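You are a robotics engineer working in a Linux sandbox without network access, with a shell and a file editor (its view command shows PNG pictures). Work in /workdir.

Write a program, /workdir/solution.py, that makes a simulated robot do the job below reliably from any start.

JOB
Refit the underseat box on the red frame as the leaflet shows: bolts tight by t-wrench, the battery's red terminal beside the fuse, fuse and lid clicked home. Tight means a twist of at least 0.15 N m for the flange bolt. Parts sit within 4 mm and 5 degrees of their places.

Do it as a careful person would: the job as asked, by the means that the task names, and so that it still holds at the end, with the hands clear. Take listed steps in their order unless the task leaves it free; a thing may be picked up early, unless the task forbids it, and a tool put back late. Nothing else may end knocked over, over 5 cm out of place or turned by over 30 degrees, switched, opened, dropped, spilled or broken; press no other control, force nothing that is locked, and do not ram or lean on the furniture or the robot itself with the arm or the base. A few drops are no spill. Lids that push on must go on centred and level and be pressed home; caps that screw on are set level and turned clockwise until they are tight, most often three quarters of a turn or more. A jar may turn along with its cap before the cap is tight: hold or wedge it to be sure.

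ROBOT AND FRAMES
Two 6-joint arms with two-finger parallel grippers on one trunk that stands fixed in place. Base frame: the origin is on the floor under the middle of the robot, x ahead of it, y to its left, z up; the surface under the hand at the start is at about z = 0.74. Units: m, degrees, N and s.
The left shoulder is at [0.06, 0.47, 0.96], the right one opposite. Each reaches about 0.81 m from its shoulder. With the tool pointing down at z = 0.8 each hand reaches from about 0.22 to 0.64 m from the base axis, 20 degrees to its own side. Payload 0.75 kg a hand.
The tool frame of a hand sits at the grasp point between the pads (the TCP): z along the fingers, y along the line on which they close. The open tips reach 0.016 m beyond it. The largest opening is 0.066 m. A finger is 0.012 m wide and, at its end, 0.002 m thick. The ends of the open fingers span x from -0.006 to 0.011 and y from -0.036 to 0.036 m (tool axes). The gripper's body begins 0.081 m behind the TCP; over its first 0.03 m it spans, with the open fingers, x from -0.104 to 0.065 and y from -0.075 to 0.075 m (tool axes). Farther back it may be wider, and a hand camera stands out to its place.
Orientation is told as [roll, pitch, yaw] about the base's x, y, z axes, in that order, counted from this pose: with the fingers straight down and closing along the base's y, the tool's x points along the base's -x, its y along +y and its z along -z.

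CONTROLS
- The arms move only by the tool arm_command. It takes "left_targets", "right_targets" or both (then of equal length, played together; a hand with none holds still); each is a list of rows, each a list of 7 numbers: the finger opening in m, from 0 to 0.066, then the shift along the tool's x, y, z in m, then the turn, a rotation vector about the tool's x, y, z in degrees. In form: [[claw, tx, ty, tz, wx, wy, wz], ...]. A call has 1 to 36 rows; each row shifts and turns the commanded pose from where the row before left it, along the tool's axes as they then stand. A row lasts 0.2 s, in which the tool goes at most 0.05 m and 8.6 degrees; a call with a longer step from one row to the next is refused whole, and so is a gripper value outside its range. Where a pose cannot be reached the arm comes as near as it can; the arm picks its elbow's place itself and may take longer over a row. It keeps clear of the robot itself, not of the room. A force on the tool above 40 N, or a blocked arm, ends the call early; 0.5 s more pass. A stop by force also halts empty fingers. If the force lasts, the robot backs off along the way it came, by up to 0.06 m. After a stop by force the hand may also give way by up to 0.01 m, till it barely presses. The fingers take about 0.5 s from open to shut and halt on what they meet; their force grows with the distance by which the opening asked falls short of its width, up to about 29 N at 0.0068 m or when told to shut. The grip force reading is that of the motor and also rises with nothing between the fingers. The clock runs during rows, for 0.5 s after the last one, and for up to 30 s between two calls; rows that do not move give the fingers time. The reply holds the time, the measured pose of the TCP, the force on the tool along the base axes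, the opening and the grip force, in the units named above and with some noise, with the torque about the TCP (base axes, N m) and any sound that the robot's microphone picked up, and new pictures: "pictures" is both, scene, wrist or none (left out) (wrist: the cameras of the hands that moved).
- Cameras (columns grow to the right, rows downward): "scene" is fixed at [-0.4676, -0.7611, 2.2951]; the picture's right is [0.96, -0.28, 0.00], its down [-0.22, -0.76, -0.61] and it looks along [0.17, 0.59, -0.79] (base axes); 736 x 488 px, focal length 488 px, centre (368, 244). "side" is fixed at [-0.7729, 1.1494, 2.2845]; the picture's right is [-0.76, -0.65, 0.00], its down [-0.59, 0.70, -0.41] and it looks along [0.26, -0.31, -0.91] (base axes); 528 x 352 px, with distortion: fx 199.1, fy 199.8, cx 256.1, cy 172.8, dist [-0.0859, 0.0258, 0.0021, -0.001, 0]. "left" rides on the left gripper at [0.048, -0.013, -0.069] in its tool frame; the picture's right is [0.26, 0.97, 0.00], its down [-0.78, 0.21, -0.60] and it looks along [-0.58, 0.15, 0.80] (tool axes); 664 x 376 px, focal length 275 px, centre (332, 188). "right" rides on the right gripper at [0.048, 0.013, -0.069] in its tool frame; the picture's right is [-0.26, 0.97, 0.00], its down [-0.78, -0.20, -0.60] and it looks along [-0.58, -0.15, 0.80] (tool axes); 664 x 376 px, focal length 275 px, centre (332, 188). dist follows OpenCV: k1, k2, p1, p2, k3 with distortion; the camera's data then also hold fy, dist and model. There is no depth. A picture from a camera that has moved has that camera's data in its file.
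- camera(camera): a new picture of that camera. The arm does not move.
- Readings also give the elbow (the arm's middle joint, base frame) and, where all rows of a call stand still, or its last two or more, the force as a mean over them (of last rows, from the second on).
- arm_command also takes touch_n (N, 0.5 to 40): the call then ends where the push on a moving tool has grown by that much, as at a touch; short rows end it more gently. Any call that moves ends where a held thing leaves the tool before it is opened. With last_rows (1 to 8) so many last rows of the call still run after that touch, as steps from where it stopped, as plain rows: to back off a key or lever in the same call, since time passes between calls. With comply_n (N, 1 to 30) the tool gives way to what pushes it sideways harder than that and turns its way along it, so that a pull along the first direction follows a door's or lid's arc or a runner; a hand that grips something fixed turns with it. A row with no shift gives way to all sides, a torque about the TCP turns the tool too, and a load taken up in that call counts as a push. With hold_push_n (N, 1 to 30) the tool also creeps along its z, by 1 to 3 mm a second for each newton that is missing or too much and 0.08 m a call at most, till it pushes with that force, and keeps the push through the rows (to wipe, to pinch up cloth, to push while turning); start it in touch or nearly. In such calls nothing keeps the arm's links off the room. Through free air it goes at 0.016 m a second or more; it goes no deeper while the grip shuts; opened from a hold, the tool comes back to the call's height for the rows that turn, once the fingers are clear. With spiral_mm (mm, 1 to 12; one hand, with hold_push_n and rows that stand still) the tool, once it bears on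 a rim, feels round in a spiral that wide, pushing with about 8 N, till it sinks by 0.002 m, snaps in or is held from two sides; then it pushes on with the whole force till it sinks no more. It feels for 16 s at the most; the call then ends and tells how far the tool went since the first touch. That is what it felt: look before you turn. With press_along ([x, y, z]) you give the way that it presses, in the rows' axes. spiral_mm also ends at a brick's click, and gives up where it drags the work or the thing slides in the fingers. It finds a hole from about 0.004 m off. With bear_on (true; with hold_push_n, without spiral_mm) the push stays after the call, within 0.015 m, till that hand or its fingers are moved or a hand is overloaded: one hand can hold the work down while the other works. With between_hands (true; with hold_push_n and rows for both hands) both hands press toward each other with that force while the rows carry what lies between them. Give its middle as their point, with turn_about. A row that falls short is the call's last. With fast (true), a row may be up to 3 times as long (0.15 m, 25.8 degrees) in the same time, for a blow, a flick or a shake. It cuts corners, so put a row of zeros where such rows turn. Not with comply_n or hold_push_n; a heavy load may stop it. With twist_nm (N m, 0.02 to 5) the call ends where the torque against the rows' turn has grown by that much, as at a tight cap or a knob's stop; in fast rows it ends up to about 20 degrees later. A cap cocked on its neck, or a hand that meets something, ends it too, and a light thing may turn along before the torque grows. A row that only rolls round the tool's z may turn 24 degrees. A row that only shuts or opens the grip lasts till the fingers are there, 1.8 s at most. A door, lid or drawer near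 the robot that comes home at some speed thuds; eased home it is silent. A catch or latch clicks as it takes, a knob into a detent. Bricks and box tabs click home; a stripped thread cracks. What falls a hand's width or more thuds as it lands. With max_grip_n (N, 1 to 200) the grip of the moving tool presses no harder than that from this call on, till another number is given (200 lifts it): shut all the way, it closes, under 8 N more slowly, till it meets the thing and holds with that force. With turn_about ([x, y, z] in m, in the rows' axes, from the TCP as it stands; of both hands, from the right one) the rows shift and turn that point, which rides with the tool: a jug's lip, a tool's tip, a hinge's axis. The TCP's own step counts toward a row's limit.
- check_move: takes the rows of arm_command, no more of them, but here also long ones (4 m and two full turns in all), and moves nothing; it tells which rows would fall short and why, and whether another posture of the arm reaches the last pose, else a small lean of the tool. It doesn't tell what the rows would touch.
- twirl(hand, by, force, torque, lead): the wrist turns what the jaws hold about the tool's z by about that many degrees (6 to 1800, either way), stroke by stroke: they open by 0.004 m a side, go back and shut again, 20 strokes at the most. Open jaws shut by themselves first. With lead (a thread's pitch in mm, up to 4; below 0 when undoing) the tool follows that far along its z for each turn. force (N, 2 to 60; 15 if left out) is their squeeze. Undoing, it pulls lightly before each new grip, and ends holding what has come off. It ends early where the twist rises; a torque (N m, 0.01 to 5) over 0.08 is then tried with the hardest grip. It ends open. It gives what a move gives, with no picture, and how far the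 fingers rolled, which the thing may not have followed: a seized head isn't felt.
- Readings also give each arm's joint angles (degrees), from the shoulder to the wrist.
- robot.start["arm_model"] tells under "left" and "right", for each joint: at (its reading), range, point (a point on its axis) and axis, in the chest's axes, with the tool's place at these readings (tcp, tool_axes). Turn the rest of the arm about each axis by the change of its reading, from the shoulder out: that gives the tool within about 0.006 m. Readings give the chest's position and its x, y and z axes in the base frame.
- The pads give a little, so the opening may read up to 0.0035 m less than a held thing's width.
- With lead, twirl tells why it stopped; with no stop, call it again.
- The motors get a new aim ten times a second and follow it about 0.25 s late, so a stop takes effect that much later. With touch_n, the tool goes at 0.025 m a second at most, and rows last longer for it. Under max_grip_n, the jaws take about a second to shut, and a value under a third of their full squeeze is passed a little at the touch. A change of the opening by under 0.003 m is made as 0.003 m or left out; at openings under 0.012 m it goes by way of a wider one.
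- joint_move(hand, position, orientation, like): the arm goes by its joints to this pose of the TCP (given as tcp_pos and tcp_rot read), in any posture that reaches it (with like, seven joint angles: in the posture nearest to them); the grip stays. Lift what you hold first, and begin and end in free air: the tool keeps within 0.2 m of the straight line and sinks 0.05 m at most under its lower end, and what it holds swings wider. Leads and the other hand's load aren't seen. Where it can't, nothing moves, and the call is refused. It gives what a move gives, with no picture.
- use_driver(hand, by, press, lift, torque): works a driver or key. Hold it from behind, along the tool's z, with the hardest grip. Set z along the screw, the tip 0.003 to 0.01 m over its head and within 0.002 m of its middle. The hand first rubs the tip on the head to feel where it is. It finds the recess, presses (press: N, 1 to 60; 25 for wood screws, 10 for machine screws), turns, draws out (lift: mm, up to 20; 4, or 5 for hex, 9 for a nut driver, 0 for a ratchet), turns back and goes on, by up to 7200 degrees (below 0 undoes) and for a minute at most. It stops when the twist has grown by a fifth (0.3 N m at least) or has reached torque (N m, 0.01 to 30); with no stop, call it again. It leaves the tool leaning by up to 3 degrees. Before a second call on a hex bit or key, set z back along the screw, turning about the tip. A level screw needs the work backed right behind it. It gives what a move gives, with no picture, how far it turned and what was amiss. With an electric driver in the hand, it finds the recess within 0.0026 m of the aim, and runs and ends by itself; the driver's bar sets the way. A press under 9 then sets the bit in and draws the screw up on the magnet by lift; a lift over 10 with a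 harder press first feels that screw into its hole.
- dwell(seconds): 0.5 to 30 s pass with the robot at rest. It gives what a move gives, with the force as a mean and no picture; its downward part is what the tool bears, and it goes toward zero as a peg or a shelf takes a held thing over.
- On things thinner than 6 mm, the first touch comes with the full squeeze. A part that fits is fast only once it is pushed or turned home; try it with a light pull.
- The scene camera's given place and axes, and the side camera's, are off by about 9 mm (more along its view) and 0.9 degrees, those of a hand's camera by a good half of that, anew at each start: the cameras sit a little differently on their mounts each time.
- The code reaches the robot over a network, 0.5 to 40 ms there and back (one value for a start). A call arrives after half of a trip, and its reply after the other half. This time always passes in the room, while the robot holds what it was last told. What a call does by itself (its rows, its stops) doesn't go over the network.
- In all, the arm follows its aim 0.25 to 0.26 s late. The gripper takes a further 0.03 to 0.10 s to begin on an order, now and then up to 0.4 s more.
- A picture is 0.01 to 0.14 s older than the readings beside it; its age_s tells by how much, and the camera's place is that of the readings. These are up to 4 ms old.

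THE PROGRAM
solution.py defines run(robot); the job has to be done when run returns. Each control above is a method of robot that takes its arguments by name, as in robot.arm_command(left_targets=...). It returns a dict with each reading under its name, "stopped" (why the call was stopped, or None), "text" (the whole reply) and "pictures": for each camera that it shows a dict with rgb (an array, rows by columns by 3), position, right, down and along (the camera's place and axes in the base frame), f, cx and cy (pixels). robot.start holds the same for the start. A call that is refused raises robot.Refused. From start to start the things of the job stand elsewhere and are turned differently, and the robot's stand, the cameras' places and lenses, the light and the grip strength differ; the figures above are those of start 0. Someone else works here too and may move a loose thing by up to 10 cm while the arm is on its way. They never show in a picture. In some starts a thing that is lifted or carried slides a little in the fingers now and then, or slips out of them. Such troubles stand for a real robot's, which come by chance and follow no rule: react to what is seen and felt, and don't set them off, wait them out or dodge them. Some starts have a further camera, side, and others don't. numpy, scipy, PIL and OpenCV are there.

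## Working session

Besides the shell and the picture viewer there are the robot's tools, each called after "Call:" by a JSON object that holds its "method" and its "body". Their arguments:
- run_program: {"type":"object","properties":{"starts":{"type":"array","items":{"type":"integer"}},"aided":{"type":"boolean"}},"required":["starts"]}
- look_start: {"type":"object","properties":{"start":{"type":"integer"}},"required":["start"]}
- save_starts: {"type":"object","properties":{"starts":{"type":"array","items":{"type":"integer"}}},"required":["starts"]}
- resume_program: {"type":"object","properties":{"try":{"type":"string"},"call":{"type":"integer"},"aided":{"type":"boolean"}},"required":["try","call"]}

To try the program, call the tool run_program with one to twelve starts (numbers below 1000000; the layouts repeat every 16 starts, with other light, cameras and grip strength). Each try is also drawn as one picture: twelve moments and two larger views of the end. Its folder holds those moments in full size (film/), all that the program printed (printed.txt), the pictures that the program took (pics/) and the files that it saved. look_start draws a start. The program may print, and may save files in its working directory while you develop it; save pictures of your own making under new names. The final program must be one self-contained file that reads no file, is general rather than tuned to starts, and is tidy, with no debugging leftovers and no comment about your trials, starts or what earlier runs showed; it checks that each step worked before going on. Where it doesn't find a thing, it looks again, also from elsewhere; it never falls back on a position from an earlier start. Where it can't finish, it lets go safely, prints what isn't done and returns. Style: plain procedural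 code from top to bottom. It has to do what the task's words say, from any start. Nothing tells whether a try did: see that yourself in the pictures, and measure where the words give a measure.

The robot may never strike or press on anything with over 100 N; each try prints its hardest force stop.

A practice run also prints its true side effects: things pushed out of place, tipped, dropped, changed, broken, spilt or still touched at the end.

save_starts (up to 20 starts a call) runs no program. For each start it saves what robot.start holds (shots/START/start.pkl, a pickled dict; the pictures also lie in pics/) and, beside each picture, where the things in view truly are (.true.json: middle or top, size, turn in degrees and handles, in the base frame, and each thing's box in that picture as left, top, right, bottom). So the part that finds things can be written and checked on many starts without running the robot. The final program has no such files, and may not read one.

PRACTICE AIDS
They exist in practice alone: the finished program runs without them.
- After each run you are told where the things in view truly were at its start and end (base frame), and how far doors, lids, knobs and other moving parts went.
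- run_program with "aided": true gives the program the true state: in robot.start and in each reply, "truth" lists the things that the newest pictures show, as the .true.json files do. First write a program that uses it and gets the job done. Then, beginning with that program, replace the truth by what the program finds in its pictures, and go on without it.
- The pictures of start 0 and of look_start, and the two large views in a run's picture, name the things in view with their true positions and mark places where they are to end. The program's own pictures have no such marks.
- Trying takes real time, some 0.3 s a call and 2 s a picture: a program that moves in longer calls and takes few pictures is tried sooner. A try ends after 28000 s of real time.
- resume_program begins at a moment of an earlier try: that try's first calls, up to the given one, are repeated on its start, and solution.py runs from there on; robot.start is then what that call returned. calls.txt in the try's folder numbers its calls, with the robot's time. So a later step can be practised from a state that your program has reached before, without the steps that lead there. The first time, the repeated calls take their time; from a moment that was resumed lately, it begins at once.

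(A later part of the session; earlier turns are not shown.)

```bash
cd /workdir; cat src/p8.py src/p9.py
```

```text
# ------------------------------------------------------ taking and putting

def lowest(h, T, gap, name, most=0.003):
    """The tool's pose T, raised just enough for the fingers to stay off what is around."""
    poses = [up(z) @ T for z in np.arange(0, most + 1e-6, 0.0005)]
    return max(poses, key=lambda U: min(distances(at(U, hand_points(gap)), (name,)).min(), 0.0005))


def go_above(h, T, height, gap=None):
    """Travel to a place above T, in the posture that also reaches T. A load that cannot be lifted there
    arrives tipped, so that the shoulder only has to sink from there on."""
    q = posture(h, T, 1.5)
    travel(h, solve(h, up(height) @ (T if q is None or may_rise(h, q) else tipped(h, T, 5)), q, 1.5), gap)


def pinch(h, T, gap):
    """Lower the tool to T with the fingers open by `gap`, shut them and give their opening."""
    line(h, up(0.008) @ T, gap, step=0.008)
    learn(h)
    settle(h, up(0.008) @ T, tolerance=0.0007, tries=4)
    if here(h)[2, 3] > T[2, 3] + 0.011:
        raise Failed('the fingers have landed on something')
    line(h, T, step=0.003)
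    settle(h, T, tolerance=0.001, tries=2)
    return grip(h, 0)


def carry(h, name, I):
    """Note that a hand holds a thing, whose pose in the tool frame is I."""
    hold(h, name, at(I, outline(name)), *load_of(name, inv(I)))
    ARM[h]['inside'] = I
    WORLD.pop(name, None)


def holder(name):
    return next((h for h in HANDS if ARM[h]['thing'] == name), None)


def held(h):
    """The pose of the thing in a hand."""
    return here(h) @ ARM[h]['inside']


def finger_solids(T, gap):
    return [ConvexHull(at(T, part)).equations * [1, 1, 1, -1] for part in finger_parts(gap)]


def see_held(name, views, I, gap, down):
    """The pose, in the tool frame, of a thing that was at I between the fingers, and its score. It may have
    swung about the pads, or slid `down`."""
    fingers, doubt = finger_solids(np.eye(4), gap), kind(name)['doubt']
    model, spins = (BOLT_CLOSE, range(0, 60, 8)) if name in BOLTS else (kind(name)['model'], [0])
    changes = np.array([[*down * drop, droop * doubt[3], swing, 0] for swing in range(-30, 31, 2)
                        for drop in (0, 2, 4, 6, 9) for droop in (-2, -1, 0, 1, 2)])
    scores = edge_scores(views, model, I, changes, 2, fingers, PAD)[0]
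    likely = changes[np.argsort(0.001 * np.abs(changes).sum(1) - scores)]
    starts = [np.zeros(6), likely[0], likely[np.abs(likely - likely[0]).max(1) > 5][0]]
    fits = [refine(views, model, shift(PAD) @ twist(change) @ shift(-PAD) @ I @ pose(rz(spin)), doubt, solids=fingers, pivot=PAD)
            for change, spin in product(starts, spins)]
    fits = [(J @ pose(rz(bearing((inv(J) @ I)[:3, 0]) * (name in BOLTS))), score) for J, score in fits]
    return max(fits, key=lambda fit: fit[1] - 0.003 * angle(fit[0], I) - 6 * np.linalg.norm(at(fit[0] @ inv(I), PAD) - PAD))


def check_hold(h):
    """Make sure that a hand still holds its thing, and see how it sits between the fingers. Of the box its own
    camera shows too little, so the other hand looks too."""
    name, how, T = ARM[h]['thing'], ARM[h]['grip'], here(h)
    if abs(opening(h) - how['width']) > 0.0015 + 0.2 * how['width'] or opening(h) < 0.001:
        raise Failed('the %s is not well in the hand' % name)
    if how['seats']:
        views = [dict(snap(h), free=WHOLE)]
        if name == 'box':
            views += look(at(held(h), 0.1 * Z), 0.33, 2, (), (10, 60), OTHER[h])
            park(OTHER[h])
        views = [dict(view, camera=inv(T) @ view['camera']) for view in views]
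        I, score = see_held(name, views, ARM[h]['inside'], opening(h), -T[2, :3])
        print('   hold', name, desc(inv(ARM[h]['inside']) @ I), round(score, 2), opening(h), 'tilt %.0f' % slant((here(h) @ I)[:3, 2]), NOW['is'](name, here(h) @ I))  # DBG
        NOW['extra'].append((NOW['pictures'], len(views), name, h, ARM[h]['inside'], I, T, how))  # DBG
        if score > 0.15:
            carry(h, name, I)


def take(h, name, how, T):
    """Pick a thing up from where it is known to be, with the tool at T."""
    K, P = kind(name), PLACE[name]
    NOW['tried'].append(T)
    q = solve(h, up(K['rise']) @ T, posture(h, T), 1.5)
    travel(h, q, next((gap for gap in (0.066, 0.045) if clearance(h, q, gap) > 0.006), how['gap']))
    seen, score = refine([snap(h)], K['model'], P, [1.2, 1.2, 0.3, 0.3, 0.3, K['doubt'][5]], pull=0.005)
    print('   pre', name, h, desc(T), ((seen - P)[:3, 3] * 1000).round(1), round(score, 2), NOW['is'](name, seen))  # DBG
    if score < 0.1:
        raise Failed('the %s is not where it was' % name)
    shifts, T = slide(h, name, P, T), seen @ inv(P) @ T
    put(name, seen)
    if pinch(h, lowest(h, T, how['gap'], name), how['gap']) < 0.001:
        NOW['missed'].append(middle(name))
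        raise Failed('the fingers missed the %s' % name)
    I = shift((inv(here(h)) @ T)[:3, 3] * [1, 0, 1]) @ inv(how['tool'])
    for by in shifts:
        line(h, shift(by + 0.001 * Z) @ T, step=0.003)
        put(name, shift(by) @ seen)
    if shifts:
        T = shift(shifts[-1]) @ T
        learn(h, 0.5)
        print('   slid', by, desc(inv(T) @ here(h)), strain(h, joints(h), load_of(name, inv(I))))  # DBG
    ARM[h].update(grip=how, taken=goal(h))
    carry(h, name, I)
    NOW['limit'] = np.clip(strain(h, joints(h)) + 0.3, STALL - 0.55, STALL + 0.1)
    line(h, up(K['rise']) @ T, step=0.008)
    check_hold(h)
    NOW['tried'].pop()


def let_go(h, gap, rise):
    """Open the fingers and raise the hand."""
    hold(h)
    follow(h, [joints(h)], gap)
    line(h, up(rise) @ goal(h), step=0.008)


def put_down(h, P):
    """Set the held thing down at P."""
    name, gap = ARM[h]['thing'], ARM[h]['grip']['gap']
    T, rise = lowest(h, P @ inv(ARM[h]['inside']), gap, name), kind(name)['rise']
    print('   put down', name, desc(P))  # DBG
    go_above(h, T, rise)
    line(h, T, step=0.005)
    put(name, P)
    let_go(h, gap, rise)


def ways_on(h, endings, places, left):
    """The effort of each way to go on with the thing in a hand, as it is seen to sit there or else as it was
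    meant to: the endings, the places, and last of all putting it back."""
    name, how = ARM[h]['thing'], ARM[h]['grip']
    for tool in (inv(ARM[h]['inside']), how['tool']):
        costs = efforts(h, name, dict(how, tool=tool), endings, places) + left
        if np.isfinite(costs.min(initial=np.inf)):
            break
    return np.r_[costs, 1e3]


def where_taken(h):
    """The pose of the held thing with the hand back where it took it."""
    P = ARM[h]['taken'] @ ARM[h]['inside']
    heights = [at(T, outline(ARM[h]['thing']))[:, 2].min() for T in (P, PLACE[ARM[h]['thing']])]
    return up(max(0, heights[1] - heights[0])) @ P


def fetch(name, endings):
    """Bring a thing above its place, in a grip in which it can be fitted there; gives the hand and the
    ending that it can take. With no endings, the thing is put aside."""
    for leg in range(6):
        locate(name)
        h, how, T, places, left = plan(name, PLACE[name], endings, NOW['chance'])
        park(OTHER[h])
        take(h, name, how, T)
        costs = ways_on(h, endings, places, left)
        while costs.argmin() < len(endings):
            k = costs.argmin()
            go_above(h, endings[k][0] @ inv(ARM[h]['inside']), (endings[k][-1] - endings[k][0])[2, 3])
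            check_hold(h)
            costs = np.where(np.isinf(costs), np.inf, ways_on(h, endings, places, left))
            if np.isfinite(costs[k]) or ARM[h]['mass'] > HEAVY:
                return h, endings[k]
        put_down(h, (places + [where_taken(h)])[costs.argmin() - len(endings)])
        if not endings:
            return None
    raise Failed('the %s could not be brought into a good grip' % name)


def enter(h, P, mouth, entry, play, lever, check, turns=()):
    """Lower the held thing toward P and by `entry` into an opening whose mouth is `mouth` above P. Where it
    lands on the rim, try again turned or beside that place. Gives the tool's pose that takes it on to P."""
    def sunk():
        return (P[2, 3] + mouth - held(h)[2, 3]) / entry

    ahead = unit((P @ inv(ARM[h]['inside']))[:3, :3] @ (Z - X) * [1, 1, 0] + 1e-9)
    beside = np.cross(Z, ahead)
    around = [(-a, -b, 0) for a, b in [(0, 0), (0.6, 0), *ring(1.1, 6)[[1, 5, 3, 0, 2, 4]], *ring(2, 7)]]
    for a, b, turn in around[:4] + [(-0.3, 0, turn) for turn in turns] + around[4:]:
        I = ARM[h]['inside']
        T = shift((a * ahead + b * beside) * play) @ P @ pose(rz(turn)) @ inv(I)
        line(h, up(mouth + 0.0045) @ T, step=0.008)
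        learn(h)
        settle(h, up(mouth + 0.0035) @ T, I[:3, 3], 0.3 * play + 0.0001, lever, 6)
        line(h, up(mouth - entry) @ T, step=0.003)
        print('   enter', round(a, 1), round(b, 1), turn, desc(inv(P) @ held(h)), NOW['spy'](h))  # DBG
        if 0.35 < sunk() < 0.6:    # it may only have slid in the fingers
            check(h)
        if sunk() > 0.35:
            return shift((here(h) - T)[:3, 3] * [1, 1, 0]) @ T
        line(h, up(mouth + 0.008) @ T, step=0.004)
        check(h)
    raise Failed('the %s does not go in' % ARM[h]['thing'])


# ------------------------------------------------------ the box and its parts

def hole(name, n, height):
    return at(PLACE[name], np.r_[HOLES[n], height] * MM)


def see_ring(views, model, point):
    """The middle of a hole or collar that is expected at a point."""
    T, score = refine(views, model, shift(point), [2, 2, 0.7, 0, 0, 0], (3, 2, 2, 1, 1, 0, 0, 0))
    print('   ring', ((T[:3, 3] - point) * 1000).round(1), round(score, 2))  # DBG
    if score < 0.15:
        raise Failed('a hole for a bolt is not seen')
    return T[:3, 3]


def see_box(x, tilt=0.3):
    """Look at the part of the box around x (mm), and note where the box is as seen from there."""
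    views = look(at(PLACE['box'], np.array([x, 0, 105]) * MM), 0.2, 3, ('box', 'frame', 'battery'), (0, 40))
    B, score = refine(views, BOX, PLACE['box'], [2, 2, 3 * tilt, tilt, 0.7 * tilt, 0.5])
    print('   box', desc(B), round(score, 2), NOW['is']('box', B))  # DBG
    if score < SURE:
        raise Failed('the box is not seen on the frame')
    put('box', B)


def eased(h, P):
    """The tool's pose that has the box at P. If the box has swung so that the hand has no room there, the hand
    turns back as far as it needs to; the frame then swings the box back."""
    tools = [P @ inv(ARM[h]['inside']) @ about(PAD, ry(turn)) for turn in sorted(range(-30, 31, 3), key=abs)]
    return max(tools, key=lambda T: min(least_room(h, trace(h, ARM[h]['q'], [T]), 0.012, ('load',), 0.03), 0.004))


def lower_box(seat):
    h, _ = fetch('box', [lifts(up(0.02) @ seat, 0.125)])
    for height in (0.135, 0.122, 0.075, 0.045):
        T = eased(h, up(height) @ seat)
        line(h, T, step=0.005)
        learn(h)
        settle(h, T, ARM[h]['centre'], 0.002, 0.15, 4)
        print('   box at', height, desc(inv(seat) @ held(h)), 'strain', strain(h, joints(h)))  # DBG
        if height > 0.05:
            check_hold(h)
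    for height in (0.025, 0.006):
        line(h, eased(h, up(height) @ seat), step=0.004)
        print('   box at', height, desc(inv(seat) @ held(h)), NOW['read'][h + '_wrist_force'])  # DBG
    put('box', seat)
    let_go(h, 0.012, 0.06)
    see_box(0, 0.8)


def fit_box():
    """Clear the frame, note where two of its holes are, and lower the box into it."""
    def seated():
        B = PLACE['box']
        return apart(B, seat) < 0.006 and angle(B, seat) < 2 and B[2, 3] < seat[2, 3] + 0.003

    seat = level(PLACE['frame']) @ up(BOX_RISE * MM)
    for name in ['fuse'] + BOLTS:
        if name in WORLD and cv2.pointPolygonTest(np.float32(RIM), at(inv(seat), middle(name))[:2] / MM, True) > -45:
            fetch(name, [])
    for n in {0, 2} - set(THREADS):
        views = look(hole('frame', n, PLATE_TOP), 0.15, 3, ('frame',), (0, 35))
        THREADS[n] = see_ring(views, THREAD, hole('frame', n, PLATE_TOP)), views
    first, second = THREADS[0][0], THREADS[2][0]
    R = rz(bearing(second - first) - bearing(HOLES[2] - HOLES[0]))
    seat = pose(R, (first + second) / 2 - R @ np.r_[(HOLES[0] + HOLES[2]) / 2, PLATE_TOP - BOX_RISE] * MM)
    if apart(PLACE['box'], seat) < 0.15:
        locate('box')
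    if not seated():
        lower_box(seat)
    if not seated():
        raise Failed('the box does not sit on the frame')
    FITTED.add('box')


def collar_error(n):
    """How far the n-th collar has to move to be over its hole, as seen from where the hole was seen."""
    thread, views = THREADS[n]
    park(OTHER[views[0]['hand']])
    above = thread + (COLLAR_TOP + BOX_RISE - PLATE_TOP) * MM * Z
    return (above - see_ring([look_again(view) for view in views], COLLAR, above)) * [1, 1, 0]


def drag_box(end, by):
    """Take the wall of the box near one of its ends, and shift it a little."""
    options = [(effort(h, 'box', lifts(PLACE['box'], 0.03), how, 0.014), h, how)
               for h in HANDS for how in wall_grips((105 * end, 120 * end), 4)]
    cost, h, how = min(options, key=lambda option: option[0])
    if np.isinf(cost):
        raise Failed('no hand reaches the end of the box')
    park(OTHER[h])
    T = PLACE['box'] @ how['tool']
    go_above(h, T, 0.03, 0.014)
    pinch(h, T, 0.014)
    slide = ((here(h) - T)[:3, 3] @ T[:3, 1]) * T[:3, 1]
    settle(h, shift((by - slide) * [1, 1, 0]) @ here(h), tolerance=0.0004, tries=5)
    let_go(h, 0.014, 0.03)


def line_up_box():
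    """Bring the collars of the box over the frame's holes."""
    for attempt in range(8):
        errors = {np.sign(HOLES[n][0]): collar_error(n) for n in THREADS}
        print('   line up', {k: (e * 1000).round(1) for k, e in errors.items()})  # DBG
        end = max(errors, key=lambda end: np.linalg.norm(errors[end]))
        if np.linalg.norm(errors[end]) < 0.0011 + 0.00015 * attempt:
            return
        see_box(140 * end)
        drag_box(end, 0.85 * errors[end])
    raise Failed('the box could not be lined up with the holes')


def stands(name, seat):
    """Tell if a bolt that was set down near its seat is seen to stand there."""
    if name not in WORLD or apart(PLACE[name], seat) > 0.004:
        return False
    views = look(middle(name), 0.13, 2, (name, 'box'), (25, 60))
    P, score = max((refine(views, BOLT, seat @ pose(rz(yaw)), [1, 1, 1, 3, 3, 8], solids=WORLD['box'])
                    for yaw in (0, 20, 40)), key=lambda fit: fit[1])
    print('   started', desc(inv(seat) @ P), round(score, 2), NOW['is'](name, P))  # DBG
    upright = score > 0.12 and slant(P[:3, 2]) < 8 and P[2, 3] < seat[2, 3] + 0.003
    put(name, level(P) if upright else P)
    return upright


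def start_bolt(n):
    """Set a bolt into the n-th hole and give it a first turn with the fingers."""
    name = BOLTS[n]
    collar = hole('box', n, COLLAR_TOP)
    if not stands(name, shift(collar + 0.0048 * Z)):
        seat = shift(see_ring(look(collar, 0.15, 3, ('box', 'frame'), (0, 40)), COLLAR, collar) + 0.0048 * Z)
        stages = (0, 0), (0, 20), (0, 40), (0.03, 40), (0.03, 20), (0.03, 0)
        endings = [[up(z) @ seat @ pose(rz(yaw - turn)) for z, turn in stages] for yaw in range(0, 360, 15)]
        h, way = fetch(name, endings)
        T = enter(h, way[0], 0.0052, 0.0065, 0.0012, 0.012, check_hold)
        foot = at(T, ARM[h]['inside'][:3, 3])
        qs = trace(h, ARM[h]['q'], [up(-0.003) @ about(foot, rz(-turn)) @ T for turn in range(5, 41, 5)])
        if qs is None or not follow(h, qs):
            raise Failed('the %s cannot be turned' % name)
        print('   turned', desc(inv(seat) @ held(h)), NOW['spy'](h))  # DBG
        put(name, seat)
        let_go(h, 0.022, 0.03)
        if not stands(name, seat):
            raise Failed('the %s does not stand in its hole' % name)
    FITTED.add(name)


def press_home(h, T):
    """Lower the held thing to T and push it straight down, harder each time, until it is heard to click."""
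    clicks = NOW['clicks']
    line(h, T, step=0.003)
    q = ARM[h]['q']
    down = torques(h, q, -Z, PAD)
    for force in (4, 8, 12, 16):
        send(h, [aim(h, q, np.clip(down / 0.05, -1, 1)) + np.degrees(force * down / STIFFNESS)] * 3)
        print('   press', force, desc(held(h)), NOW['read'][h + '_wrist_force'], NOW['read'][h + '_ft_torque'])  # DBG
        if NOW['clicks'] > clicks:
            return
    raise Failed('the %s does not click home' % ARM[h]['thing'])


def sits(seat):
    """Tell if the battery, if it was set down near its seat, is seen to sit there."""
    if 'battery' not in WORLD or apart(PLACE['battery'], seat) > 0.04:
        return False
    views = look(middle('battery') + 0.045 * Z, 0.2, 2, ('box', 'battery'))
    P, score = refine(views, BATTERY, PLACE['battery'], [2, 2, 3, 2, 2, 2], solids=WORLD['box'])
    print('   fitted', desc(inv(seat) @ P), round(score, 2), NOW['is']('battery', P))  # DBG
    put('battery', P)
    return score > 0.15 and apart(P @ up(0.07), seat @ up(0.07)) < 0.004 and angle(P, seat) < 4


def fit_battery():
    """The battery's red terminal is at its low y, as is the fuse in the box."""
    see_box(-110)
    seat = PLACE['box'] @ shift(np.array([-111.9, 0, 4.4]) * MM)
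    if not sits(seat):
        h, _ = fetch('battery', [lifts(up(0.015) @ seat, 0.1)])
        T = enter(h, seat, 0.0296, 0.006, 0.002, 0.04, check_hold)
        low = next((z for z in (0.002, 0.005, 0.008, 0.012)
                    if least_room(h, straight(h, ARM[h]['q'], up(z) @ T), 0.044, ('load',), 0.002) > 0.001), 0.015)
        line(h, up(low) @ T, step=0.004)
        print('   lowered', low, desc(inv(seat) @ held(h)), NOW['spy'](h))  # DBG
        put('battery', seat)
        let_go(h, 0.046, 0.05)
        if not sits(seat):
            raise Failed('the battery does not sit in its well')
    FITTED.add('battery')


def fit_fuse():
    if 'fuse' in FITTED:
        return
    see_box(SOCKET[0])
    h, way = fetch('fuse', [lifts(PLACE['box'] @ pose(rz(yaw), (SOCKET - 14 * Z) * MM), 0.06) for yaw in (0, 180)])
    seat = up(-0.003) @ way[0]
    press_home(h, enter(h, seat, 0.011, 0.008, 0.0008, 0.015, check_hold))
    put('fuse', seat)
    FITTED.add('fuse')
    let_go(h, 0.03, 0.06)


def fit_lid():
    if 'lid' in FITTED:
        return
    see_box(-107)
    seat = PLACE['box'] @ shift(np.array([-107, 0, 99.5]) * MM)
    h, _ = fetch('lid', [lifts(seat, 0.04)])
    I = ARM[h]['inside']
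    line(h, up(0.014) @ seat @ inv(I), step=0.008)
    learn(h)
    settle(h, up(0.013) @ seat @ inv(I), I[:3, 3], 0.0005, 0.06)
    press_home(h, seat @ inv(I))
    put('lid', seat)
    FITTED.add('lid')
    let_go(h, 0.026, 0.04)
```

```bash
cd /workdir; cat src/p9a.py src/p9b.py; cat dev/dbg.py dev/stop.py dev/short.py
```

```text
# --------------------------------------------------------------- the wrench

SHAFT = 0.113, 0.0047                      # the height of the grip on the shaft, and the shaft's tool z in it
BAR = 0.1595, 0.022                        # the same for the grip along the bar
TWIST = 0.28                               # N m; a bolt is tight from 0.15 on
UNLADEN = 'wrench', 'load', 'other arm'    # left out when the room round the wrench is judged


def beside(W, azimuth, height, depth):
    """The pose of a level tool that points along an azimuth and has the wrench at W between its fingers."""
    return W @ tool_on(pointing(azimuth - bearing(W[:3, 0]), 90), Z * height, np.array([PAD[0], 0, depth]))


def over(h, point, azimuth):
    """The tool's pose that holds the wrench upright on a point while it points along an azimuth."""
    T = inv(ARM[h]['inside'])
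    return pose(rz(azimuth - bearing(T[:3, 2])), point) @ T


def sweep(h, point):
    """The lowest and the highest azimuth between which a hand can swing round the wrench on a point."""
    spans = [[]]
    for azimuth in bearing(point - SHOULDER[h]) + np.arange(-87, 88, 3):
        qs = [posture(h, beside(shift(point), azimuth, *where), 4) for where in (SHAFT, BAR)]
        if all(q is not None and q[4] < -12 and clearance(h, q, 0.066, (*UNLADEN, 'shoulder')) > 0.004 for q in qs):
            spans[-1].append(azimuth)
        else:
            spans.append([])
    span = max(spans, key=len)
    if len(span) < 22:
        raise Failed('the %s hand has no room to turn the wrench' % h)
    return span[0], span[-1]


def swing(h, point, azimuth, gap=None, **options):
    """Turn the tool about the upright line through a point until it points along an azimuth."""
    T = goal(h)
    by = wrap(azimuth - bearing(T[:3, 2]))
    qs = trace(h, ARM[h]['q'], [about(point, rz(turn)) @ T for turn in np.linspace(0, by, int(abs(by) / 6) + 2)[1:]])
    if qs is None:
        raise Failed('the %s hand cannot swing the wrench' % h)
    return follow(h, qs, gap, **options)


def evidence(views, W, solids, drops=(0,), blur=0, parts=(STEM, HANDLE)):
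    """How much the views bear out some parts of the wrench, if it is lower than W by each of `drops` (mm)."""
    changes, stem = -np.outer(drops, [*W[:3, 2], 0, 0, 0]), [block(W, (-6.5, 6.5), (-6.5, 6.5), (0, 154))]
    found = [edge_scores(views, part, W, changes, blur, [*solids, *stem * (part is HANDLE)]) for part in parts]
    return sum((scores - 0.05) * weight for scores, weight in found)


def fit_wrench(views, W, spread, solids, drops, pivot):
    """The wrench's likely poses near W, or lower by one of `drops` (mm), with their scores. Its bar may be
    turned any way unless `spread` leaves no doubt of that."""
    W = refine(views, STEM, W, np.multiply(spread, [1, 1, 0, 1, 1, 0]), (3, 2, 1), solids, pivot=pivot)[0]
    yaws = np.arange(-90, 90, 4) if spread[5] else [0]
    table = np.float32([evidence(views, W @ pose(rz(yaw)), solids, drops, 2) for yaw in yaws])
    table -= np.add.outer(0.05 * np.abs(yaws), 0.15 * np.abs(drops))
    return [refine(views, WRENCH, W @ pose(rz(yaws[i]), -drops[j] * MM * Z), np.multiply(spread, 0.7),
                   (2, 1, 1, 0, 0), solids, pivot=pivot) for i, j in peaks(table - table.min() + 1, 5)[:3]]


def see_wrench(views, W, spread, h=None):
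    """The pose of the wrench that should be at W. It may lean on its foot, or have swung and slid in a hand."""
    if h:
        T = here(h)
        pivot, solids = at(T, [PAD[0], 0, SHAFT[1]]), finger_solids(T, opening(h))
        drops = np.arange(-3, (BAR[0] - at(inv(W), pivot)[2]) / MM, 1.5)
        moved = [shift(depth * MM * T[:3, 2]) @ about(pivot, rot(T[:3, 1], swing)) @ W
                 for swing in range(-40, 41, 2) for depth in (-3, 0, 3)]
    else:
        pivot, solids, drops = W[:3, 3], (), 1.5 * np.arange(-2 * spread[2], 2 * spread[2] + 1)
        moved = [about(pivot, rot(lean, 1)) @ W for lean in lattice((-8, 8), (-8, 8), (0, 0), 1.6) / MM]
    table = np.array([evidence(views, P, solids, drops, 2, [STEM]) - 0.15 * np.abs(drops) for P in moved])
    guesses, fits = [(W, drops)], []
    for i in np.argsort(-table.max(1)):
        if all(angle(moved[i], other) > 2.5 for other, _ in guesses[1:]):
            drop = drops[table[i].argmax()]
            guesses.append((moved[i] @ up(-drop * MM), drops - drop))
    for some in (guesses[:2], guesses[2:8]):
        fits += [fit for P, lower in some for fit in fit_wrench(views, P, spread, solids, lower, pivot)]
        seen, score = max(fits, key=lambda fit: evidence(views, fit[0], solids)[0]
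                          - 0.05 * angle(fit[0], W) - 150 * apart(fit[0], W))
        print('   wrench', desc(seen), round(score, 2), NOW['is']('wrench', seen))  # DBG
        if score > 0.33 and np.linalg.norm(seen[:3, 2] - W[:3, 2]) < 0.05:
            break
    if score < 0.18:
        raise Failed('the wrench is not seen')
    return seen


def check_wrench(h, views=()):
    """See how the wrench sits in a hand: with its own camera, and with the other hand's views of the bar or
    else with that hand's camera as it watches the socket."""
    if not 0.004 < opening(h) < 0.012:
        raise Failed('the wrench is not in the hand')
    spread = [1.5, 1.5, 2, 1.5, 1.5, 4 if views else 0]
    views = views or [dict(view, camera=NOW['watch'] @ view['camera']) for view in [snap(OTHER[h])]]
    carry(h, 'wrench', inv(here(h)) @ see_wrench([snap(h), *views], held(h), spread, h))


def grip_height(h):
    return at(inv(ARM[h]['inside']), PAD)[2]


def swung(h):
    return abs(ARM[h]['inside'][2, 2]) > 0.22


def watch_bar(h):
    """Have the other hand look down on the wrench in a hand."""
    views = look(at(held(h), 0.13 * Z), 0.25, 2, (), (25, 62), OTHER[h])
    if views:
        check_wrench(h, views)
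    park(OTHER[h])


def watch_socket(h, W, name):
    """Have the other hand watch the socket go down to W and onto a thing, which shows by how much that
    hand's camera is off."""
    WORLD['wrench'] = [part for turn in range(-30, 31, 10) for part in wrench_blocks(W @ pose(rz(turn), 0.005 * Z))]
    views = look(middle(name) + 0.04 * Z, 0.17, 1, ('wrench',), (50, 90), OTHER[h])
    del WORLD['wrench']
    if not views:
        raise Failed('the %s hand cannot watch the wrench' % OTHER[h])
    P, score = refine(views, kind(name)['model'], PLACE[name], [0.8, 0.8, 0.8, 0, 0, 1], (1, 1, 0, 0, 0))
    print('   watch', ((P - PLACE[name])[:3, 3] * 1000).round(1), round(score, 2), [np.linalg.norm(v['camera'][:3, 3] - middle(name)).round(3) for v in views])  # DBG
    NOW['watch'] = shift((PLACE[name] - P)[:3, 3] * (score > 0.15))
    check_wrench(h)


def grasp_shaft(h):
    """Shut the fingers, which are round the shaft, on the wrench."""
    if not 0.004 < grip(h, 0) < 0.012:
        raise Failed('the fingers missed the wrench')
    I = inv(here(h)) @ PLACE['wrench']
    shaft = at(I, at(inv(I), PAD) * Z)
    carry(h, 'wrench', shift(-shaft[1] * Y) @ about(shaft, rz(wrap(180 - bearing(I[:3, 2])))) @ I)


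def reach_wrench(h, azimuth, height=SHAFT[0]):
    """Come to the upright wrench from the side, and take it by its shaft."""
    T = beside(PLACE['wrench'], azimuth, height, SHAFT[1])
    travel(h, solve(h, T @ up(-0.06), posture(h, T), 1.5), 0.066)
    put('wrench', see_wrench([snap(h)], PLACE['wrench'], [1, 1, 1, 0.5, 0.5, 0]))
    T = beside(PLACE['wrench'], azimuth, height, SHAFT[1])
    line(h, T, 0.026, step=0.008)
    learn(h)
    settle(h, T, tolerance=0.001, lever=0.05, tries=4)
    grasp_shaft(h)


def leave_wrench(h):
    """Open the fingers and back away from the upright wrench."""
    put('wrench', held(h))
    hold(h)
    follow(h, [joints(h)], 0.026)
    line(h, goal(h) @ up(-0.06), step=0.01)


def best_azimuth(h, point, height=SHAFT[0]):
    """The azimuth from which a hand best comes to the wrench on a point and lifts it, in sight of the other."""
    def cost(azimuth):
        T = beside(shift(point), azimuth, height, SHAFT[1])
        q = posture(h, T, 6)
        way = q is not None and trace(h, q, [T @ up(-0.03), T @ up(-0.06), T @ up(-0.03), *lifts(T, 0.125)])
        if not way:
            return np.inf
        bent = -np.array(way)[:, 4]
        awkward = abs(azimuth - radial) + 0.3 * SIDE[h] * azimuth + 3 * max(0, 30 - bent[0]) + 5 * max(0, bent.max() - 98)
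        return awkward - 5000 * min(least_room(h, way, 0.066, UNLADEN), 0.02)

    radial = bearing(point - SHOULDER[h])
    return min(radial + np.arange(-100, 101, 5), key=cost)


def pass_wrench(g):
    """Give the wrench from a hand to the other, which takes it beside the first one's fingers."""
    h, point = OTHER[g], np.array([0.36, 0, PLACE['box'][2, 3] + 0.18])
    travel(g, posture(g, over(g, point, -65 * SIDE[g])))
    watch_bar(g)
    put('wrench', held(g))
    height = grip_height(g)
    reach_wrench(h, -65 * SIDE[h], height - 0.032 if height > 0.092 else max(SHAFT[0], height + 0.032))
    leave_wrench(g)
    del WORLD['wrench']
    park(g)


def get_wrench(h):
    """Have the wrench square in a hand: from where it stands, and by way of the other hand if need be."""
    if not holder('wrench'):
        views = look(middle('wrench'), 0.22, 3, ('wrench',), (20, 70))
        put('wrench', see_wrench(views, PLACE['wrench'], [1.5, 1.5, 4, 1, 1, 4]))
        point = PLACE['wrench'][:3, 3]
        if apart(PLACE['stand'], PLACE['wrench']) < 0.02:
            put('stand', refine(views, STAND, PLACE['stand'], [1.5, 1.5, 0.5, 0, 0, 1], solids=WORLD['wrench'])[0])
            print('   stand', desc(PLACE['stand']))  # DBG
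        g = 'left' if point[1] > 0 else 'right'
        reach_wrench(g, best_azimuth(g, point))
        line(g, up(0.1) @ goal(g), step=0.008)
    if holder('wrench') == h and swung(h):
        pass_wrench(h)
    if holder('wrench') != h:
        pass_wrench(OTHER[h])


def hover(h, point, azimuth, height):
    """Bring the wrench above a point, and see that it is still square in the hand."""
    go_above(h, over(h, point, azimuth), height)
    watch_bar(h)
    if swung(h):
        raise Failed('the wrench has swung in the fingers')
    return over(h, point, azimuth) @ ARM[h]['inside']


def engage(h, name, azimuth):
    """Set the socket on the head of a bolt, flats to flats, with the hand within 30 degrees of an azimuth."""
    point = at(PLACE[name], 0.0015 * Z)
    W = hover(h, point, azimuth, 0.075)
    W = W @ pose(rz(wrap(bearing(PLACE[name][:3, 0]) - bearing(W[:3, 0]), 60)))
    line(h, up(0.03) @ W @ inv(ARM[h]['inside']), step=0.01)
    watch_socket(h, W, name)
    enter(h, W, 0.0075, 0.008, 0.0013, 0.03, check_wrench, (11, -11, 23, -23))
    put('wrench', pose(rz(bearing(held(h)[:3, 0])), point))
    hold(h)
    follow(h, [joints(h)], 0.026)
    park(OTHER[h])
    line(h, beside(PLACE['wrench'], bearing(goal(h)[:3, 2]), *SHAFT))
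    see_bar(h, name)


def see_bar(h, name, azimuth=None):
    """Open the hand wide and note how the wrench and the bolt under it are turned, if need be as also seen
    from another azimuth. Gives the bar's bearing."""
    grip(h, 0.066)
    views = [snap(h)]
    if azimuth is not None:
        swing(h, PLACE['wrench'][:3, 3], azimuth)
        views.append(snap(h))
    yaw = bearing(see_wrench(views, PLACE['wrench'], [1, 1, 1, 1, 1, 3])[:3, 0])
    put('wrench', pose(rz(yaw), PLACE['wrench'][:3, 3]))
    put(name, pose(rz(yaw + 5), PLACE[name][:3, 3]))
    return yaw


def clockwise(before, after):
    """How far the bar has been turned between two of its bearings."""
    return (before - after + 25) % 180 - 25


def run_down(h, name, low, high):
    """Spin the wrench by its shaft, stroke by stroke, until it slips in the fingers."""
    point = PLACE['wrench'][:3, 3]
    for stroke in range(int(3000 / (high - low))):
        before = bearing(PLACE['wrench'][:3, 0])
        swing(h, point, high, 0.026)
        learn(h)
        grip(h, 0)
        swing(h, point, low)
        gap = opening(h)  # DBG
        short = clockwise(before, see_bar(h, name)) < 0.75 * (high - low)
        print('   stroke', stroke, round(clockwise(before, bearing(PLACE['wrench'][:3, 0]))), round(high - low), gap)  # DBG
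        if short and clockwise(before, see_bar(h, name, low + 50)) < 0.75 * (high - low):
            return
    raise Failed('the bolt does not seat')


def pull_bar(h, name, azimuth, low):
    """Take the wrench along its bar and turn it toward `low`. Tells if the twist came to be enough, and how
    far the wrench has turned."""
    point = PLACE['wrench'][:3, 3]
    T = beside(PLACE['wrench'], azimuth, *BAR)
    swing(h, point, azimuth, 0.066)
    line(h, up(SHAFT[0] - BAR[0]) @ T)
    line(h, T, step=0.01)
    learn(h)
    settle(h, T, tolerance=0.001, lever=0.05, tries=3)
    if not 0.006 < grip(h, 0) < 0.012:
        raise Failed('the fingers missed the bar')
    ran = swing(h, point, low, twist_nm=TWIST)
    print('   pulled', ran, round(azimuth - bearing(here(h)[:3, 2])), round(azimuth - low), opening(h), NOW['read'][h + '_ft_torque'])  # DBG
    follow(h, [joints(h)], 0.066)
    line(h, beside(PLACE['wrench'], bearing(goal(h)[:3, 2]), SHAFT[0], BAR[1]), step=0.01)
    line(h, beside(PLACE['wrench'], bearing(goal(h)[:3, 2]), *SHAFT))
    return not ran, clockwise(azimuth, see_bar(h, name, azimuth + 5))


def lift_wrench(h, azimuth):
    """Take the wrench by its shaft and lift it off the bolt."""
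    swing(h, PLACE['wrench'][:3, 3], azimuth, 0.026)
    learn(h)
    settle(h, beside(PLACE['wrench'], azimuth, *SHAFT), tolerance=0.001, lever=0.05, tries=3)
    grasp_shaft(h)
    line(h, up(0.075) @ goal(h), step=0.005)


def tighten(n):
    """Run the n-th bolt down with the wrench, and tighten it by the bar."""
    name = BOLTS[n]
    h = 'left' if PLACE[name][1, 3] > PLACE['box'][1, 3] else 'right'
    get_wrench(h)
    place = PLACE[name][:2, 3]
    seated = np.r_[place, hole('box', n, COLLAR_TOP)[2]]
    low, high = sweep(h, seated)
    centre = (low + high) / 2
    print('   sweep', low, high)  # DBG
    engage(h, name, centre)
    stops, turned = 0, 0
    for attempt in range(10):
        if not attempt or turned > 70:
            run_down(h, name, max(low, centre - 57), min(high, centre + 57))
            turned = 0
        put('wrench', pose(PLACE['wrench'][:3, :3], seated + 0.0015 * Z))
        put(name, pose(PLACE[name][:3, :3], seated))
        azimuth = low + (bearing(PLACE['wrench'][:3, 0]) - low) % 180
        if not low + 40 < azimuth < high:
            turn = -60 if azimuth - 60 > low + 40 and azimuth - 60 < high else 60
            lift_wrench(h, centre - turn / 2)
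            engage(h, name, centre + turn / 2)
            continue
        stopped, more = pull_bar(h, name, azimuth, max(low, azimuth - 55))
        stops, turned = stops + stopped, turned + more
        print('   tight?', stops, round(turned))  # DBG
        if stopped and (turned > 20 or stops > 1):
            return lift_wrench(h, centre)
    raise Failed('the %s does not get tight' % name)


def return_wrench():
    h = 'left' if PLACE['stand'][1, 3] > 0 else 'right'
    get_wrench(h)
    point = at(PLACE['stand'], STAND_FLOOR * MM * Z)
    W = hover(h, point, best_azimuth(h, point, grip_height(h)), 0.115)
    line(h, up(0.07) @ W @ inv(ARM[h]['inside']), step=0.01)
    watch_socket(h, up(0.04) @ W, 'stand')
    T = enter(h, W, (STAND_TOP - STAND_FLOOR) * MM, 0.008, 0.0016, 0.1, check_wrench)
    line(h, up(0.001) @ T, step=0.006)
    print('   in stand', desc(inv(W) @ held(h)), NOW['spy'](h))  # DBG
    leave_wrench(h)
    if see_wrench([snap(h)], W, [1, 1, 2, 1.5, 1.5, 3])[2, 3] > point[2] + 0.01:
        raise Failed('the wrench does not stand in its stand')


# ------------------------------------------------------------------ the job

def set_down(h):
    """Lower the held thing straight down onto whatever is under it, and let go."""
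    name = ARM[h]['thing']
    points = np.r_[at(held(h), kind(name).get('body', outline(name))), at(here(h), hand_points(opening(h)))]
    drop = next(z for z in np.arange(0, 1, 0.002) if distances(points - z * Z).min() < 0.001)
    line(h, up(-drop) @ here(h), step=0.005)
    put(name, held(h))
    let_go(h, min(opening(h) + 0.012, 0.066), 0.03)


def recover():
    """After a mishap: put down what is held, or note where it was lost, and get the hands clear."""
    for name in ('unseen', 'astray', *[ARM[h]['thing'] for h in HANDS]):
        WORLD.pop(name, None)
    for h in HANDS:
        name = ARM[h]['thing']
        if name and opening(h) < 0.0015:
            PLACE[name] = held(h)
            hold(h)
        elif name and name != 'wrench':
            try:
                places = rest_places(name, held(h)[:3, 3])
                put_down(h, (places + [where_taken(h)])[ways_on(h, [], places, 0).argmin()])
            except Failed:
                if ARM[h]['thing']:
                    set_down(h)
        if not ARM[h]['thing']:
            grip(h, min(opening(h) + 0.012, 0.066))
            park(h)


STEPS = [('finding the things', explore, ()), ('the box on the frame', fit_box, ()),
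         ('lining up the box', line_up_box, ()),
         *[('starting %s' % name, start_bolt, (n,)) for n, name in enumerate(BOLTS)],
         *[('tightening %s' % name, tighten, (n,)) for n, name in enumerate(BOLTS)],
         ('the wrench back in its stand', return_wrench, ()),
         ('the battery', fit_battery, ()), ('the fuse', fit_fuse, ()), ('the lid', fit_lid, ())]


def do(step, arguments):
    """Do a step, trying again after a mishap; tells if it got done."""
    for attempt in range(8):
        NOW['chance'] = min(attempt, 4)
        try:
            if attempt:
                recover()
            step(*arguments)
            return True
        except (Failed, NOW['robot'].Refused) as trouble:
            print('Trouble:', trouble)
    return False


def run(robot):
    begin(robot)
    left = list(STEPS)
    while left and do(*left[0][1:]):
        left.pop(0)
    if holder('wrench') and not do(return_wrench, ()) and holder('wrench'):
        do(set_down, (holder('wrench'),))
    do(recover, ())
    print('Not done: ' + ', '.join(what for what, _, _ in left) if left else 'Done.')
import pickle,time,traceback
np.set_printoptions(suppress=True,linewidth=200,precision=3)
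import builtins
_DBG=open('debug.txt','w',buffering=1)
def print(*a,**k):
    builtins.print(*a,file=_DBG)
    if a and str(a[0]).startswith(('Not done','Done','RESULT')): builtins.print(*[str(x)[:600] for x in a])
    if a and a[0]=='Trouble:': TROUBLES.append(str(a[1])[:70])
TROUBLES=[];LOG=[];EXTRA=[];PICS=[];SEEN=set()
_call,_snap=call,snap
def call(control,**kw):
    r=_call(control,**kw)
    if 'truth' in r: NOW['truth']=r['truth']
    for l in r['text'].split('\n'):
        k=l.split(':')[0]
        if not any(s in k for s in('_tcp','_force','_torque','_gap','_joint','_elbow','chest','allow a turn','mean force','age_s','camera','picture','taken','stops so far')) and k!='t' and l.strip(): print('   [%d %s] %s'%(BASE[0]+len(LOG)+1,control,l[:300]))
    LOG.append((control,kw,{k:v for k,v in r.items() if k not in('pictures',)}))
    return r
def snap(h):
    v=_snap(h);v['call']=len(LOG);v['truth']=NOW.get('truth');v['t']=NOW['read']['t'];v['other']=joints(OTHER[h]);PICS.append({k:x for k,x in v.items() if k not in('rgb','free')});return v
def dump():
    pickle.dump(dict(log=LOG,pics=PICS,arm=ARM,world=WORLD,place=PLACE,extra=EXTRA,now={k:v for k,v in NOW.items() if k not in('robot','is','spy')}),open('log.pkl','wb'))
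def desc(T): return '%s tilt %.1f az %.1f yaw %.1f'%((T[:3,3]*1000).round(1),slant(T[:3,2]),bearing(T[:3,2]),bearing(T[:3,0]))
def show(tag,h):
    r=NOW['read'];print('[%d]'%len(LOG),tag,'t',r['t'],'pad',(at(here(h),PAD)*1000).round(1),'miss',((at(here(h),PAD)-at(goal(h),PAD))*1000).round(1),'dq',(joints(h)-ARM[h]['q']).round(1),'F',r[h+'_wrist_force'],'M',r[h+'_ft_torque'],'gap',r[h+'_finger_gap'],r[h+'_finger_force'])
def tell(*names):
    for t in NOW.get('truth') or []:
        if any(n in t['name'] for n in names): print('   truth',t['name'],t['centre'],t['yaw'],t['tilt'],{k:v for k,v in t.items() if k not in('name','centre','yaw','tilt','size','box','foot_top_z')})
_settle=settle
def settle(h,T,point=PAD,*a,**k):
    n=len(LOG);r=_settle(h,T,point,*a,**k)
    print('   settle',r,len(LOG)-n,((at(here(h),point)-at(T,point))*1000).round(1),rvec((here(h)@inv(T))[:3,:3]).round(1));return r
NAMES={'box':'underseat box','battery':'slim battery','lid':'battery lid','fuse':'fuse block','bolt':'flange bolt','wrench':'short t-wrench'}
def truly(name,P):
    "nearest true thing of that kind in the recent pictures"
    n=name.split()[0];m=KIND[n]['model']['points'];c=at(P,(m.min(0)+m.max(0))/2)
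    for v in PICS[::-1][:12]:
        L=[(np.linalg.norm(c-t['centre']),i,t) for i,t in enumerate(v['truth'] or []) if t['name']==NAMES[n]]
        if L and min(L)[0]<0.03:
            t=min(L)[2];return '| TRUE off %s yaw %.0f tilt %.0f'%(((c-t['centre'])*1000).round(1),t['yaw'],t['tilt'])
    return '| none'
def spy(h):
    if 'truth' not in NOW: return ''
    snap(h);return truly(ARM[h]['thing'],held(h))
NOW['extra']=EXTRA;NOW['is']=truly;NOW['spy']=spy
import glob,os
BASE=[0];STOP=[99];TRIES=[9]
_do=do
def state(): return dict(arm=ARM,world=WORLD,place=PLACE,fitted=FITTED,threads={n:(p,[{k:v[k] for k in('hand','q')} for v in V]) for n,(p,V) in THREADS.items()},now={k:v for k,v in NOW.items() if k not in('robot','is','spy','extra')},random=RANDOM.bit_generator.state)
def do(step,arguments):
    k=next((i for i,s in enumerate(STEPS) if s[1:]==(step,arguments)),-1)
    if k>=0:
        call('dwell',seconds=0.5)
        pickle.dump(dict(state(),k=k,calls=BASE[0]+len(LOG)),open('ck_%02d.pkl'%k,'wb'))
    print('== step',k,STEPS[k][0] if k>=0 else 'end','call',BASE[0]+len(LOG),'t',NOW['read']['t'],'cpu %.0f'%time.process_time(),'pics',len(PICS),time.strftime('%H:%M:%S'))
    if k>=STOP[0]: return False
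    def traced(*a):
        try: step(*a)
        except Failed: snapfail();print(''.join(traceback.format_exc().splitlines(True)[3::2][:0]),[f.name for f in traceback.extract_tb(sys.exc_info()[2])]);raise
    n=[0]
    def limited(*a):
        n[0]+=1
        if n[0]>TRIES[0] and k>=0: raise KeyboardInterrupt
        traced(*a)
    try: return _do(limited,arguments)
    except KeyboardInterrupt: return False
import sys
_run,_begin=run,begin
def resume(robot):
    for f in sorted(glob.glob('/workdir/runs/*/ck_*.pkl'),key=os.path.getmtime)[::-1]:
        D=pickle.load(open(f,'rb'));r=D['now']['read']
        if abs(r['t']-robot.start['t'])<0.35 and np.abs(np.subtract(r['left_tcp_pos'],robot.start['left_tcp_pos'])).max()<0.002:
            ARM.update(D['arm']);WORLD.update(D['world']);PLACE.update(D['place']);FITTED.update(D['fitted']);THREADS.update(D.get('threads',{}));NOW.update(D['now']);RANDOM.bit_generator.state=D['random']
            NOW.update(robot=robot,read=robot.start);cv2.setNumThreads(1);BASE[0]=D['calls'];print('resumed',f);return D['k']
    raise RuntimeError('no checkpoint at %s'%robot.start['t'])
def run(robot):
    try:
        if robot.start['t']==0: return _run(robot)
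        left=STEPS[resume(robot):]
        while left and do(*left[0][1:]): left.pop(0)
        do(recover,())
        print('Not done: '+left[0][0] if left else 'Done.')
    except BaseException: print(traceback.format_exc());raise
    finally:
        print('RESULT t',NOW['read']['t'],'cpu %.0f'%time.process_time(),'calls',len(LOG),'pics',len(PICS),'troubles',TROUBLES);dump()
def snapfail():
    tb=sys.exc_info()[2];loc=[]
    while tb:
        f=tb.tb_frame;loc.append((f.f_code.co_name,{k:v for k,v in f.f_locals.items() if isinstance(v,(str,float,int,np.ndarray))}));tb=tb.tb_next
    pickle.dump(dict(state(),loc=loc),open('fail_%d.pkl'%(BASE[0]+len(LOG)),'wb'))
STOP[0]=99;TRIES[0]=5
STEPS[2:12]=[]
```

```bash
cd /workdir; for s in 0 5 9 14 21 22 23 24; do echo "--- $s"; grep -E "RESULT|Trouble" runs/063_start$s/debug.txt | cut -c1-250; done; cat dev/off.py | head -80
```

```text
--- 0
Trouble: the bolt 3 could not be brought into a good grip
Trouble: the bolt 3 could not be brought into a good grip
RESULT t 3704.5 cpu 429 calls 1744 pics 464 troubles ['the bolt 3 could not be brought into a good grip', 'the bolt 3 could not be brought into a good grip']
--- 5
RESULT t 3232.4 cpu 353 calls 1556 pics 418 troubles []
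--- 9
Trouble: the right arm was stopped in row 6 (right hand): the force on the tool passed its limit at 40 N (the readings are from after the stop); the commanded pose is now the measured one
Trouble: the wrench is not seen
Trouble: the wrench is not seen
Trouble: the wrench is not seen
Trouble: the wrench is not seen
Trouble: the wrench is not seen
RESULT t 3081.8 cpu 346 calls 1469 pics 397 troubles ['the right arm was stopped in row 6 (right hand): the force on the tool', 'the wrench is not seen', 'the wrench is not seen', 'the wrench is not seen', 'the wrench is not seen', 'the wrench is not
--- 14
Trouble: the left hand cannot swing the wrench
RESULT t 3073.1 cpu 285 calls 1492 pics 399 troubles ['the left hand cannot swing the wrench']
--- 21
Trouble: the box is not well in the hand
Trouble: the fingers have landed on something
Trouble: the fuse could not be brought into a good grip
Trouble: the fuse could not be brought into a good grip
Trouble: the fuse could not be brought into a good grip
Trouble: the lid does not click home
RESULT t 4343.3 cpu 608 calls 1900 pics 481 troubles ['the box is not well in the hand', 'the fingers have landed on something', 'the fuse could not be brought into a good grip', 'the fuse could not be brought into a good grip', 'the fuse could not b
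--- 22
RESULT t 3031.7 cpu 310 calls 1413 pics 375 troubles []
--- 23
RESULT t 2809.4 cpu 270 calls 1345 pics 361 troubles []
--- 24
Trouble: the wrench is not seen
Trouble: the left arm was stopped in row 2 (left hand): the force on the tool passed its limit at 40 N (the readings are from after the stop); the commanded pose is now the measured one
RESULT t 3153.3 cpu 341 calls 1471 pics 394 troubles ['the wrench is not seen', 'the left arm was stopped in row 2 (left hand): the force on the tool p']
"offline access to the program's functions"
import pickle,sys,glob,time,json
for _f in sorted(glob.glob('/workdir/src/p*.py')): exec(compile(open(_f).read(),_f,'exec'))
exec(open('/workdir/dev/c0.py').read().split('def cal0')[0])
np.set_printoptions(precision=4,suppress=True,linewidth=200)
class Dummy:
    def __init__(s,n): s.start=pickle.load(open(f'/workdir/shots/{n}/start.pkl','rb'))
    Refused=RuntimeError
    def joint_move(s,**k): return s.start
def cal0():
    for h in HANDS: ARM[h]['base'],ARM[h]['offsets'],ARM[h]['mount']=[np.array(a) for a in CAL0[h]]
begin(Dummy(0));cal0()
def rundir(run): return glob.glob('/workdir/runs/%03d_*'%int(run))[0] if str(run).isdigit() else '/workdir/runs/'+run
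def oldviews(run,calls=None):
    L=pickle.load(open(rundir(run)+'/log.pkl','rb'));V=[]
    for i,(n,kw,e,cmd) in enumerate(L):
        if 't' in e: NOW['read']=e
        for h,p in e.get('pictures',{}).items():
            if h in HANDS and (calls is None or i in calls): V.append(place_view(dict(hand=h,rgb=p['rgb'],q=joints(h),gap=opening(h),call=i)))
    return V
def gam(im,g=0.7): return (255*(im/255)**g).astype(np.uint8)
def overlay(v,model,T,size=300,margin=12,g=0.8,solids=(),col=(0,255,0)):
    P,n,w=seen_edges(v,model,T,solids);al=project(v['camera'],at(T,model['points']))
    c=np.clip((al.min(0)+al.max(0))/2,0,[663,375]);r=min(np.ptp(al,axis=0).max()/2+margin,330);s=size/(2*r)
    M=np.array([[s,0,size/2-s*c[0]],[0,s,size/2-s*c[1]]])
    im=cv2.warpAffine(gam(v['rgb'],g),M,(size,size),flags=cv2.INTER_CUBIC)
    for p in project(v['camera'],P)*s+M[:,2]: cv2.circle(im,tuple(np.clip(p*4,-9999,9999).round().astype(int).tolist()),4,col,-1,shift=2)
    return im
def sheet(ims,cols=4,sc=1,labels=None,out='/workdir/tmp/a.png'):
    ims=[cv2.resize(np.ascontiguousarray(i),None,fx=sc,fy=sc,interpolation=cv2.INTER_AREA if sc<1 else cv2.INTER_CUBIC) for i in ims]
    h=max(i.shape[0] for i in ims);w=max(i.shape[1] for i in ims)
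    M=np.zeros((h*((len(ims)+cols-1)//cols),w*cols,3),np.uint8)
    for j,i in enumerate(ims):
        if i.ndim==2: i=np.dstack([i]*3)
        i=i.copy()
        if labels is not None: cv2.putText(i,str(labels[j]),(3,14),0,0.5,(255,255,0),1)
        M[(j//cols)*h:(j//cols)*h+i.shape[0],(j%cols)*w:(j%cols)*w+i.shape[1]]=i
    cv2.imwrite(out,M[:,:,::-1])
def desc(T): return '%s tilt %.1f az %.1f yaw %.1f'%((T[:3,3]*1000).round(1),slant(T[:3,2]),bearing(T[:3,2]),bearing(T[:3,0]))
def load(run,only=None):
    D=pickle.load(open(rundir(run)+'/log.pkl','rb'));ARM.update(D['arm']);[ARM[h].setdefault('bias',np.zeros(3)) for h in HANDS];WORLD.clear();WORLD.update(D['world']);NOW.update(D['now'])
    PLACE.clear();PLACE.update(D.get('place',{}));TENSORS.clear();NOW['extra']=D.get('extra')
    F=sorted((f for f in glob.glob(rundir(run)+'/pics/*t.png')),key=lambda f:int(f.split('/')[-1].split('_')[0]))[-len(D['pics']):]
    for i,v in enumerate(D['pics']):
        v['number']=(run,i)
        if 'rgb' not in v and (only is None or only(v)): v['rgb']=cv2.imread(F[i])[:,:,::-1].copy();assert v['hand'] in F[i]
        if 'rgb' in v: v['free']=free_pixels(v['hand'],v['gap'])
    return D['pics'],D['log']
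def views0():
    "the 153 calibrated views of start 0 before anything was moved"
    V,R,*_=pickle.load(open('/workdir/tmp/kba_full.pkl','rb'));W=[]
    for v,T in zip(V,R[0]): W.append(dict(hand=v['h'],rgb=v['rgb'],camera=T,gap=v['gap'],free=free_pixels(v['h'],v['gap']),call=len(W)))
    return W
def seeing(V,p,far=0.3,border=40):
    out=[]
    for v in V:
        u=project(v['camera'],p);d=np.linalg.norm(v['camera'][:3,3]-p)
        if d<far and border<u[0]<664-border and border<u[1]<376-border and v['free'][int(u[1]),int(u[0])] and (p-v['camera'][:3,3])@v['camera'][:3,2]>0: out.append((d,len(out),v))
    return [v for _,_,v in sorted(out)]
def fitdims(groups,build,p,spread,steps=(1,0.5,0.25),solids=()):
    "groups: list of [views,T]"
    p=dict(p)
    def sc(p):
        m=build(**p);return np.mean([edge_scores(V,m,T,np.zeros((1,6)),0,solids)[0][0] for V,T in groups])
    for st in steps:
        for g in groups: g[1]=refine(g[0],build(**p),g[1],spread,(1,0,0,0),solids)[0]
        best=sc(p)
        for k in p:
            for d in(st,-st):
                while True:
                    n=dict(p);n[k]+=d;s=sc(n)
                    if s<=best: break
                    p,best=n,s
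        print(p,round(best,4),[desc(g[1]) for g in groups])
    return p
def ortho(v,O,ex,ey,w,h,res):
    W,H=int(w/res),int(h/res);T=v['camera']
    A=np.c_[np.array(ex)*res,np.array(ey)*res,np.array(O)-np.array(ex)*res*(W-1)/2-np.array(ey)*res*(H-1)/2-T[:3,3]]
    return cv2.warpPerspective(v['rgb'],LENS@T[:3,:3].T@A,(W,H),flags=cv2.INTER_CUBIC|cv2.WARP_INVERSE_MAP)
def grid(im,res,step=0.01,c=(0,0),sg=(1,1)):
```

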